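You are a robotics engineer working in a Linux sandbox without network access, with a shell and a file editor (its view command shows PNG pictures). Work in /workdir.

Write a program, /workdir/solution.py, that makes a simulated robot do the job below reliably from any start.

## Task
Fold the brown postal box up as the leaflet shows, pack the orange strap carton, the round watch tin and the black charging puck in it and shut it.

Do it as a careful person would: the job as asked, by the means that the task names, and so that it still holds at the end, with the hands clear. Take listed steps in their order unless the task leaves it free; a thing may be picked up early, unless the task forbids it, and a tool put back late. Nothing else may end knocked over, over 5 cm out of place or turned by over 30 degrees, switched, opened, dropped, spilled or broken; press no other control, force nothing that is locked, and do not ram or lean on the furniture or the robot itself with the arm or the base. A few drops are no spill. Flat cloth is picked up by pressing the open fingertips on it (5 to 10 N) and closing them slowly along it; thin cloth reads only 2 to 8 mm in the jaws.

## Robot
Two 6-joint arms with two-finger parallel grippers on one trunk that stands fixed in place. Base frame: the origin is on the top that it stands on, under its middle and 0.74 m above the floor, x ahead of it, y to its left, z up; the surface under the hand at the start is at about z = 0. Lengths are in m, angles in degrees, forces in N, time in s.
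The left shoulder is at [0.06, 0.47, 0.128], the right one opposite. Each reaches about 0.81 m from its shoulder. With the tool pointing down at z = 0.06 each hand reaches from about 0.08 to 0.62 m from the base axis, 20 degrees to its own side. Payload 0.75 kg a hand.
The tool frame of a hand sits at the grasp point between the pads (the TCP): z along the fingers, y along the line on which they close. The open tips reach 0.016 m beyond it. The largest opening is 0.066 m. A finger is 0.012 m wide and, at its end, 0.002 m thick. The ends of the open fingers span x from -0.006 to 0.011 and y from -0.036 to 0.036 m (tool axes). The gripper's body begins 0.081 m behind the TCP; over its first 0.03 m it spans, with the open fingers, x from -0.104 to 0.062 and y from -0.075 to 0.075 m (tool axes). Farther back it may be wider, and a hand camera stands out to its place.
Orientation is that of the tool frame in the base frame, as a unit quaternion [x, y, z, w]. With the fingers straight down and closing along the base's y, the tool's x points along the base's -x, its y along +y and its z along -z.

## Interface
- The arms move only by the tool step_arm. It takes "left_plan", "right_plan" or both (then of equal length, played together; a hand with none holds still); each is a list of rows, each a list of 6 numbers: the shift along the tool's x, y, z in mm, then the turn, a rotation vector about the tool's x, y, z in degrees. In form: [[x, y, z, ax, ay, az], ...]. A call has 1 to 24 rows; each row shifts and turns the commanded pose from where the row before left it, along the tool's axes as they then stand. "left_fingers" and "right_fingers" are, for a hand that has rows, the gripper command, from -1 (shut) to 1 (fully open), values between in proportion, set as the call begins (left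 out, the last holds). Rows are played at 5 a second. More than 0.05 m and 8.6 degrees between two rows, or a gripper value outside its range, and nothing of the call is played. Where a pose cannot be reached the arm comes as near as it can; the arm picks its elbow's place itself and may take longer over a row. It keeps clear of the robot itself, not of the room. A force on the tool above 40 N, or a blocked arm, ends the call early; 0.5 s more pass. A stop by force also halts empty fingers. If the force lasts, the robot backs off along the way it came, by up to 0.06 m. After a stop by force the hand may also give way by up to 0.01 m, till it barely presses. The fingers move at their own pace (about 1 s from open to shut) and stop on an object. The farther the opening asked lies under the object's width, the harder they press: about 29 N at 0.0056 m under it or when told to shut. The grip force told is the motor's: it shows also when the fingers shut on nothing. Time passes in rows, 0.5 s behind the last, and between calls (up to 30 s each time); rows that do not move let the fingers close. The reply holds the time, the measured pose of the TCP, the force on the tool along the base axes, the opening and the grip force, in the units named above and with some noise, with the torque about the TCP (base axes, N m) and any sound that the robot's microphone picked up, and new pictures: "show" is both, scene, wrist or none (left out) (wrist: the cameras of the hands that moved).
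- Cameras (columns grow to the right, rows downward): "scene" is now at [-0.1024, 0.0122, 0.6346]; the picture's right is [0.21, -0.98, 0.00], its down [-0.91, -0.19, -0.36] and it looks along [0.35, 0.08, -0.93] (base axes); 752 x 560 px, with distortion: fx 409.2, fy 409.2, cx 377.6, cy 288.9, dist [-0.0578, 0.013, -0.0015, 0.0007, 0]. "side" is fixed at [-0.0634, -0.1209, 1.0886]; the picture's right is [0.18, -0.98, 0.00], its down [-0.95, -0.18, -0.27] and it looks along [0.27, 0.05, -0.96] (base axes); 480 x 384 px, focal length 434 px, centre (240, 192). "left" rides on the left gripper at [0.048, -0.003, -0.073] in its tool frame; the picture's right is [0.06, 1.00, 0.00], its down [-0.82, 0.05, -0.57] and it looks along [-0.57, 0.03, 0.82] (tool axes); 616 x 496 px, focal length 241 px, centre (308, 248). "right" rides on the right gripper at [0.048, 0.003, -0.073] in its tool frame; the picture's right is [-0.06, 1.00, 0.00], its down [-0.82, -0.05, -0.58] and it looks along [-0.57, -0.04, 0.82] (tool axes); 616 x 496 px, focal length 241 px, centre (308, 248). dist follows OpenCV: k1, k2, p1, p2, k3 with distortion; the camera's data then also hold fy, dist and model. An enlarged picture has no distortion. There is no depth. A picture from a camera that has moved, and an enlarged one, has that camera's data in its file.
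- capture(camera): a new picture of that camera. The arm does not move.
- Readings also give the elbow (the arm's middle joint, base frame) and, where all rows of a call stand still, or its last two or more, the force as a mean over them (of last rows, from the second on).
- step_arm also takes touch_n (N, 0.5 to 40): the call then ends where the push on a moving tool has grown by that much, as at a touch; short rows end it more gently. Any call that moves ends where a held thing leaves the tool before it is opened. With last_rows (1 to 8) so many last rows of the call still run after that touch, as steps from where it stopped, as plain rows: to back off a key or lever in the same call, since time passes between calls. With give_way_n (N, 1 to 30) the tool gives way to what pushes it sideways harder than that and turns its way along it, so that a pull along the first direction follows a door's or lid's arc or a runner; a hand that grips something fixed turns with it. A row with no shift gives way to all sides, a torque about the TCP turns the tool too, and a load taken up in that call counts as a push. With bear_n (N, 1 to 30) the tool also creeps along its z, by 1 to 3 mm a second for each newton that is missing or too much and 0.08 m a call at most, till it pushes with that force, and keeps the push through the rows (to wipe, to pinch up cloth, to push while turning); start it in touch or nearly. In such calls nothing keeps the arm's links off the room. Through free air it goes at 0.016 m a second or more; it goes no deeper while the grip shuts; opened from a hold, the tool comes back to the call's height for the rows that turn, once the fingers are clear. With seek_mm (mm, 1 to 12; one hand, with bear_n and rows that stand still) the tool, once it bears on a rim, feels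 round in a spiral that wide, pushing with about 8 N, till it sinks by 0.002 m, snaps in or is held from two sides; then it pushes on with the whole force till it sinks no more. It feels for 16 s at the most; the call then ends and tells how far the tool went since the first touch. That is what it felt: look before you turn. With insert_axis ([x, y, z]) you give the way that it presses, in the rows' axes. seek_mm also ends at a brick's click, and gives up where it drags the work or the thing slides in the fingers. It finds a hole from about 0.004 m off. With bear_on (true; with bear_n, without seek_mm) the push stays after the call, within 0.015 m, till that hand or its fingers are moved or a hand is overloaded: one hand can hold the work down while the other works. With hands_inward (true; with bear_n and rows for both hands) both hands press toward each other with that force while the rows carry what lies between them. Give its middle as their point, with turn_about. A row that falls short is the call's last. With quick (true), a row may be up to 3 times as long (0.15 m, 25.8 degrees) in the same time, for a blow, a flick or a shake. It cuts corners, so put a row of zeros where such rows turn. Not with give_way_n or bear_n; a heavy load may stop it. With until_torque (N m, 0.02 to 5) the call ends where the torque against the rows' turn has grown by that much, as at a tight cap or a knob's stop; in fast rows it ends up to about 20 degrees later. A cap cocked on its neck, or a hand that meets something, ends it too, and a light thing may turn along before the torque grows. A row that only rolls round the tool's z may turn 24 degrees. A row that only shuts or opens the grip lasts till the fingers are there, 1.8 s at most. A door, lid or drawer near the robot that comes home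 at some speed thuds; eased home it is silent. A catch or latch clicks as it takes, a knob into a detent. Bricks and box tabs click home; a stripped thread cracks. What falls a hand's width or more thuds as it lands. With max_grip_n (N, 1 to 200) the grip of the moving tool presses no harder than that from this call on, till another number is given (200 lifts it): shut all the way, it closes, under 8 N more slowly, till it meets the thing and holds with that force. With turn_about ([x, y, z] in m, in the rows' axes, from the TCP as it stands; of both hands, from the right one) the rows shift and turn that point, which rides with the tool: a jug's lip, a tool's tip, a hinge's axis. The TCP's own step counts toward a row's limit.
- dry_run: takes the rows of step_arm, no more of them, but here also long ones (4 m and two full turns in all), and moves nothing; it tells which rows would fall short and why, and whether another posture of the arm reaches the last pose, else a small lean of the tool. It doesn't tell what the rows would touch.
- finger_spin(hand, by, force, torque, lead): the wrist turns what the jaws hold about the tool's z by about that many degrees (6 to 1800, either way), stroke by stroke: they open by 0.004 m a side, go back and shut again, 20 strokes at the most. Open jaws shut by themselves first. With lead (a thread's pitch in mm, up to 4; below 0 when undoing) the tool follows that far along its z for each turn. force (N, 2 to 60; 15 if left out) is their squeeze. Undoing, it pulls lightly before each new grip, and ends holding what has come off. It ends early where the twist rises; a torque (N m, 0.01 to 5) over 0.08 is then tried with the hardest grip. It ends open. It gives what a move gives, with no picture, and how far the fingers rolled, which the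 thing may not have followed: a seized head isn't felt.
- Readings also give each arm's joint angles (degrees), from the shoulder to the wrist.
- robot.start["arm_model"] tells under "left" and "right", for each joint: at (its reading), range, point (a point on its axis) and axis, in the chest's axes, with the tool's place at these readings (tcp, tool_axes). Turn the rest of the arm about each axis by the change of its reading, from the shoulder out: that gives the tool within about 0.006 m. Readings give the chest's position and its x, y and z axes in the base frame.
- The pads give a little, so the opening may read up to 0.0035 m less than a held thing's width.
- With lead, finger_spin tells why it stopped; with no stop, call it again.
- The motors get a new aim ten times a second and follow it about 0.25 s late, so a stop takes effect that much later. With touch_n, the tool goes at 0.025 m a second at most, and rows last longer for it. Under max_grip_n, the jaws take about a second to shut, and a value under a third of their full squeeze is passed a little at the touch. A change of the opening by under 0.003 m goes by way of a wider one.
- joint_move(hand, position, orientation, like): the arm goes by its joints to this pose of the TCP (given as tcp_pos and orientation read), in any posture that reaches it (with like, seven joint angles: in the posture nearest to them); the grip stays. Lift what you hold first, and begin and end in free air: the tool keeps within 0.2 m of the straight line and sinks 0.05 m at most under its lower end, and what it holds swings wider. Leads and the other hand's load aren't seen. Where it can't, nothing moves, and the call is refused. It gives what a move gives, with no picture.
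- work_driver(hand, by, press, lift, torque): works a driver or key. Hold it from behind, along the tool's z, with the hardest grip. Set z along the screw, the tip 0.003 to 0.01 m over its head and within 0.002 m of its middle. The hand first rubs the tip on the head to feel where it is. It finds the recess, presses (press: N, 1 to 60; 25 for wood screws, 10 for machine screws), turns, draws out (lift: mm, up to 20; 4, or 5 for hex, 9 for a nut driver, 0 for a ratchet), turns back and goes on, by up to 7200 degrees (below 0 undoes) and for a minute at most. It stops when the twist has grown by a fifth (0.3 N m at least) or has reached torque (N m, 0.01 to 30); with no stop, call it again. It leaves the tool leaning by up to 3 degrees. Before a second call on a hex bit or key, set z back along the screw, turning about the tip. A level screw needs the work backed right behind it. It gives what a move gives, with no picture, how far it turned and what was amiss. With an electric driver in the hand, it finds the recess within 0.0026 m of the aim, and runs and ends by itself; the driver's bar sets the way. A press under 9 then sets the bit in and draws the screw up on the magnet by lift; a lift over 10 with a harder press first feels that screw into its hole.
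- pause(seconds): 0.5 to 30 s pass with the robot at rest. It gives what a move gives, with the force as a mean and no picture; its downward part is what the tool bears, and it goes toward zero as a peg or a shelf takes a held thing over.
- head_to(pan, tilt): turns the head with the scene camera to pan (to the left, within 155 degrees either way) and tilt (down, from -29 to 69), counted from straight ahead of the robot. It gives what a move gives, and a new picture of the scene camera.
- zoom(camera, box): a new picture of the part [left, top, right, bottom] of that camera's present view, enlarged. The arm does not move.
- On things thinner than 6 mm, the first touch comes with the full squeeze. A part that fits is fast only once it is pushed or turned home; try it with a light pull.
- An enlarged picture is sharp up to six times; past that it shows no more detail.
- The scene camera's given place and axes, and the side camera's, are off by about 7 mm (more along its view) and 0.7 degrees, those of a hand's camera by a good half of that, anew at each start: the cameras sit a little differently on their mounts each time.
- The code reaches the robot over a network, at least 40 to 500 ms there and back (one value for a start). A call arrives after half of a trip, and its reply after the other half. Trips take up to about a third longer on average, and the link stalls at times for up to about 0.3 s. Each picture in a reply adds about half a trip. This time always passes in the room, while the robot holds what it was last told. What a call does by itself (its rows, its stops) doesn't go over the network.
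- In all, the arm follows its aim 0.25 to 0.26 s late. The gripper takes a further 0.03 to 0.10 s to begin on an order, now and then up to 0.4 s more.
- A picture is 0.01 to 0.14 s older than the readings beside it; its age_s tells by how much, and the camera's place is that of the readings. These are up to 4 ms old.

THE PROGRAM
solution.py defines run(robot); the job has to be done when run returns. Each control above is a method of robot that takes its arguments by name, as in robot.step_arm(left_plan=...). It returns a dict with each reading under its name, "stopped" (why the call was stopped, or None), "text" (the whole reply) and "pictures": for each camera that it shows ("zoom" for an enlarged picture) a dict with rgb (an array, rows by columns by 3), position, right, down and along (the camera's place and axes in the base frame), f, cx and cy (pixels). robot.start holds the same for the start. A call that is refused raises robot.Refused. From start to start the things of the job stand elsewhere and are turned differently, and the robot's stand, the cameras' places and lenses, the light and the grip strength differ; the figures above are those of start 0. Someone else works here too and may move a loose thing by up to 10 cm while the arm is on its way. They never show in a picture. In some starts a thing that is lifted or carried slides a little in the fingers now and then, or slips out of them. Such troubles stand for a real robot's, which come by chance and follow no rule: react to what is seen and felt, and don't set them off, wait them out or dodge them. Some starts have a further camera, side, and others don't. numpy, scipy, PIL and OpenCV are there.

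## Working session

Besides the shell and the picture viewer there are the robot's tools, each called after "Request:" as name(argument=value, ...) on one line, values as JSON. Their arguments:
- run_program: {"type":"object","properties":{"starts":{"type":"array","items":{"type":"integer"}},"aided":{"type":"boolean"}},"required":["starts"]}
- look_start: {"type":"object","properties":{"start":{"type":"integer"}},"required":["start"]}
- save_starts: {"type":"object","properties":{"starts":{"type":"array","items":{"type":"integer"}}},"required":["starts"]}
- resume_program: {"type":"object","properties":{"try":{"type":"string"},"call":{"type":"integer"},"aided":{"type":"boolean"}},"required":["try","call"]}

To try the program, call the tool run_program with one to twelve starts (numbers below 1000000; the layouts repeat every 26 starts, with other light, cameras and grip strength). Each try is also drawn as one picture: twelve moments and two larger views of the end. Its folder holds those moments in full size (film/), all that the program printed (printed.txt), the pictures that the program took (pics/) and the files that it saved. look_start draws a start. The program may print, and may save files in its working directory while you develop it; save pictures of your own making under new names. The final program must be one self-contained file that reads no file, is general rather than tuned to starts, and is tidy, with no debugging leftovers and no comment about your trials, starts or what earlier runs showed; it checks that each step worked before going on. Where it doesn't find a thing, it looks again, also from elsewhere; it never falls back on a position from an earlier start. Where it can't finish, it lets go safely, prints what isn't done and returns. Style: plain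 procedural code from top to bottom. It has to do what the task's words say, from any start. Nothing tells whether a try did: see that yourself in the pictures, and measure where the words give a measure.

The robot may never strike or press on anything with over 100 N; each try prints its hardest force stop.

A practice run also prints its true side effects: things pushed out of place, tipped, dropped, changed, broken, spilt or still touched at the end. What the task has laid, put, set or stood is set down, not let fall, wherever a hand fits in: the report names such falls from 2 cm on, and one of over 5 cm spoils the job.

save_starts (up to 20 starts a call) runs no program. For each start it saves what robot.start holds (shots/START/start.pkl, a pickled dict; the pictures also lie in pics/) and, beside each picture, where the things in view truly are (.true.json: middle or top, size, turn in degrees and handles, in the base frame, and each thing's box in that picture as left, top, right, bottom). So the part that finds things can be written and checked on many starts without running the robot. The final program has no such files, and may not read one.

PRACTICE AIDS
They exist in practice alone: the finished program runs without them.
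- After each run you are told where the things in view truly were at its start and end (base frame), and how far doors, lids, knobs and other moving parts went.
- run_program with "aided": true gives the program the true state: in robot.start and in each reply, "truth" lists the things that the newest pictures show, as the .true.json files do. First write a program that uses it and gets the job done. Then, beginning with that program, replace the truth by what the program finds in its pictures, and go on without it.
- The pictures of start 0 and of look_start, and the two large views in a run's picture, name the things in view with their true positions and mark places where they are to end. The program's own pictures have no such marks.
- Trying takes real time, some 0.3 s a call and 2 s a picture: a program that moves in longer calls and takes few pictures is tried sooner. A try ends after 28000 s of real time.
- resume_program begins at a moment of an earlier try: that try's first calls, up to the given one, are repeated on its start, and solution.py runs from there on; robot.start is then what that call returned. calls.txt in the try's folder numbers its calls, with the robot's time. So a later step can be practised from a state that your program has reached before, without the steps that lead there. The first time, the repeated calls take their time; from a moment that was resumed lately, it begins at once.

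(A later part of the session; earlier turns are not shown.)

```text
truly, parts that move: brown postal box left lid wing turns from 90 (shut) to 0 (open) degrees: 0 at the start, 0 to 151.9 on the way, 89.4 at the end; brown postal box lid flap turns from 90 (shut) to 0 (open) degrees: 0 at the start, -46.4 to 118.8 on the way, 87.7 at the end; brown postal box inner wall turns from 90 (shut) to 0 (open) degrees: 0 at the start, -0.4 to 110.7 on the way, 94 at the end; brown postal box left back ear turns from 90 (shut) to 0 (open) degrees: 0 at the start, -6.7 to 147.7 on the way, 89.4 at the end; brown postal box wall top turns from 90 (shut) to 0 (open) degrees: -0 at the start, -0.5 to 88.9 on the way, 85.1 at the end; brown postal box lid turns from 90 (shut) to 0 (open) degrees: 0 at the start, -8 to 91.8 on the way, 91.8 at the end; brown postal box front wall turns from 90 (shut) to 0 (open) degrees: -0 at the start, -0.2 to 90.3 on the way, 89.4 at the end; brown postal box left front ear turns from 90 (shut) to 0 (open) degrees: -0 at the start, -6.7 to 147.5 on the way, 89.6 at the end
The box is folded, packed and shut.

start 153: the program ran to its end; ended at 1191 s after 510 calls; force stops 0; side effects: none; picture: runs/075_start153/film.png
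truly, at the start (base frame, m): brown postal box middle [0.201, -0.112, 0.002], turned -170.0 degrees; orange strap carton middle [0.278, 0.338, 0.013], turned 28.0 degrees; brown postal box inside top [0.202, -0.113, 0.003], turned -170.0 degrees; round watch tin middle [0.246, 0.406, 0.014], turned 25.0 degrees; black charging puck middle [0.308, 0.272, 0.013], turned 25.0 degrees; brown postal box lid flap middle [0.251, -0.379, 0.002], turned to 0.0 degrees (shut 90.0, open 0.0); goods tray middle [0.278, 0.338, 0.006], turned 25.0 degrees; brown postal box left lid wing middle [0.334, -0.279, 0.002], turned to 0.0 degrees (shut 90.0, open 0.0); brown postal box lid middle [0.235, -0.295, 0.002], turned to 0.0 degrees (shut 90.0, open 0.0); brown postal box left back ear middle [0.327, -0.185, 0.002], turned to 0.0 degrees (shut 90.0, open 0.0); brown postal box right lid wing middle [0.137, -0.316, 0.002], turned to 0.0 degrees (shut 90.0, open 0.0); brown postal box back wall middle [0.219, -0.206, 0.002], turned to -0.0 degrees (shut 90.0, open 0.0); brown postal box right back ear middle [0.11, -0.225, 0.002], turned to 0.0 degrees (shut 90.0, open 0.0); postal box leaflet middle [0.441, -0.057, 0.133], turned -82.0 degrees; brown postal box left side middle [0.31, -0.091, 0.002], turned to 0.0 degrees (shut 90.0, open 0.0)
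truly, at the end (base frame, m): brown postal box middle [0.149, 0.017, 0.002], turned 180.0 degrees; orange strap carton middle [0.143, 0.017, 0.012], turned -90.0 degrees; brown postal box inside top [0.149, 0.016, 0.003], turned 180.0 degrees; round watch tin middle [0.193, 0.012, 0.013], turned 73.0 degrees; black charging puck middle [0.102, 0.012, 0.012], turned 80.0 degrees; goods tray middle [0.278, 0.338, 0.006], turned 25.0 degrees; brown postal box wall top middle [0.149, 0.086, 0.05], turned to 86.0 degrees (shut 90.0, open 0.0); brown postal box left front ear middle [0.206, 0.085, 0.026], turned to 89.6 degrees (shut 90.0, open 0.0); brown postal box front wall middle [0.149, 0.089, 0.026], turned to 89.4 degrees (shut 90.0, open 0.0); brown postal box inner wall middle [0.149, 0.082, 0.026], turned to 93.1 degrees (shut 90.0, open 0.0); brown postal box lid flap middle [0.149, 0.078, 0.029], turned to 86.5 degrees (shut 90.0, open 0.0); brown postal box right front ear middle [0.092, 0.086, 0.025], turned to 89.6 degrees (shut 90.0, open 0.0); brown postal box left back ear middle [0.208, -0.051, 0.026], turned to 89.4 degrees (shut 90.0, open 0.0); brown postal box back wall middle [0.148, -0.055, 0.026], turned to 87.4 degrees (shut 90.0, open 0.0); postal box leaflet middle [0.441, -0.057, 0.133], turned -82.0 degrees; brown postal box right back ear middle [0.089, -0.051, 0.025], turned to 89.4 degrees (shut 90.0, open 0.0)
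truly, parts that move: brown postal box lid flap turns from 90 (shut) to 0 (open) degrees: 0 at the start, -44.2 to 117.9 on the way, 86.5 at the end; brown postal box left lid wing turns from 90 (shut) to 0 (open) degrees: 0 at the start, 0 to 151.4 on the way, 89.7 at the end; brown postal box lid turns from 90 (shut) to 0 (open) degrees: 0 at the start, -12.4 to 93.2 on the way, 93.2 at the end; brown postal box left back ear turns from 90 (shut) to 0 (open) degrees: 0 at the start, -6.1 to 146.8 on the way, 89.4 at the end; brown postal box right lid wing turns from 90 (shut) to 0 (open) degrees: 0 at the start, -0.5 to 148.1 on the way, 87.9 at the end; brown postal box back wall turns from 90 (shut) to 0 (open) degrees: -0 at the start, -1.5 to 90.5 on the way, 87.4 at the end; brown postal box right back ear turns from 90 (shut) to 0 (open) degrees: 0 at the start, -3.9 to 146.7 on the way, 89.4 at the end; brown postal box left side turns from 90 (shut) to 0 (open) degrees: 0 at the start, 0 to 138.7 on the way, 89.6 at the end
Packing the watch tin again: the watch tin has been moved
The box is folded, packed and shut.
```

```bash
cd /workdir && cmp solution.py bak/solution_final_2.py && cmp solution.py runs/075_start153/solution.py && echo same && grep -n "open(\|pickle\|truth\|DEV\|imwrite\|^import\|^from" solution.py; grep -n "#" solution.py | cut -c1-150; python3 - <<'E'
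from PIL import Image, ImageDraw
import glob
ds=sorted(glob.glob('runs/075_*'))
o=Image.new('RGB',(4*400,3*300))
for k,d in enumerate(ds):
    f=sorted(glob.glob(d+'/pics/*_zoom.png'))[-1]
    i=Image.open(f).convert('RGB').resize((400,300)); ImageDraw.Draw(i).text((5,5),d[-8:],fill=(255,0,0)); o.paste(i,(k%4*400,k//4*300))
o.save('/tmp/a.png')
E
```

```text
same
6:from functools import lru_cache
7:from itertools import product
8:from types import SimpleNamespace
10:import cv2
11:import numpy as np
12:from scipy.ndimage import gaussian_filter, map_coordinates
13:from scipy.optimize import least_squares
14:from scipy.spatial.transform import Rotation
18:W = SimpleNamespace()  # the robot, its last reply, and what is known of the arms and the box
29:# ---------------------------------------------------------------- geometry
92:# ---------------------------------------------------------------- the arms' model
95:STIFFNESS = np.array([100, 260, 222, 40, 90, 20.])   # N m per radian
96:SAG = np.array([0, .16, .17, .5, .4, 0])             # degrees per N m of weight
97:FRICTION = np.array([.28, .1, .44, .18, .14, .3])    # degrees that a moving joint trails by
98:LOAD_FRICTION = np.array([0, .095, 0, 0, 0, 0])      # more of that per N m of weight
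99:WRIST_RANGE = (-104.5, 125.5)                        # of the fifth joint
100:TIP = np.array([3.5, 0, 16])                         # middle of the fingers' ends, tool frame
101:CORNER = np.array([8.7, 0, 16])                      # their corner on the camera's side
166:# ---------------------------------------------------------------- moving
242:            # a stop drops both hands' commands to where they are, and then the arms sink a little
313:# ---------------------------------------------------------------- cameras
365:# ---------------------------------------------------------------- the flat blank, and calibration on it
374:FINGER_EDGES = [(8.7, 16), (-1.6, 16), (-6.7, -14)]  # x, z round the end of a finger's inner face
542:# ---------------------------------------------------------------- the box's model
569:# a frame on each hinge of the flat box: the panel lies along -x and folds up about y
598:# ---------------------------------------------------------------- following the box with the head camera
712:    # the box may have slid far, or a panel may have swung far
724:    if not ranges:  # a raised back wall sags a little at every jolt
737:# ---------------------------------------------------------------- folding
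739:HOLD = 23  # N with which one hand keeps the box in place
786:        # straight away from the tray first, so that the blank's corners do not sweep it along
858:    # on a flat panel the outer tip dips till it bears on the table, which shows as the inner one slides up to the hinge
1036:        # the fingertip has slid off the inner wall, which stands edgewise in the jaws: take it over the wall again
1041:    # the last push comes low on the inner wall, and rocking the jaws lifts its tabs over the floor
1048:    # with a lighter grip the jaws slide down the wall, and drag the tabs into their slots
1102:    # at the near wing, too little slant would take the wrist through its stretched pose
1137:# ---------------------------------------------------------------- finding the goods
1139:# each good's size, its place across the box (counted toward the robot), and the least score of a match
1143:# the round goods' tops: radius, and red, green and blue there
1178:    feature[::2] += .08  # a ripple, so that plain ground matches nothing
1215:# ---------------------------------------------------------------- packing
1217:LEAN = -12        # the hand leans away from its camera's side, which keeps that off the robot
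1218:GRASP, CARRY = 7.5, 68  # height of the fingertips at a good, and on the way over the walls
1349:# ---------------------------------------------------------------- shutting
1393:# ---------------------------------------------------------------- the job, step by step
```

View /tmp/a.png

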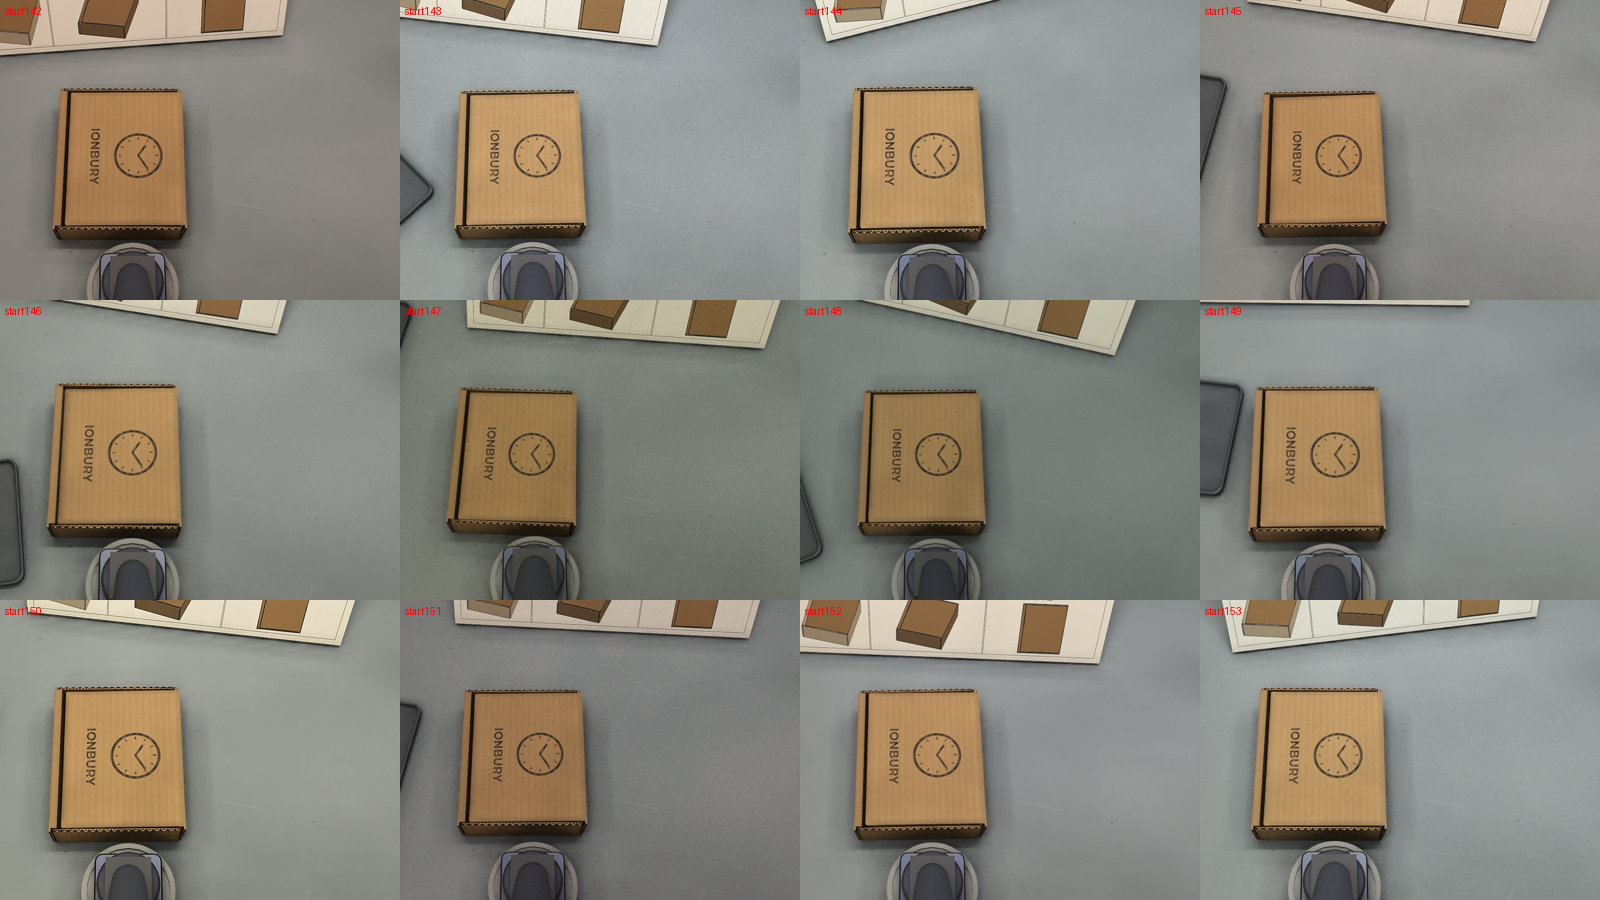

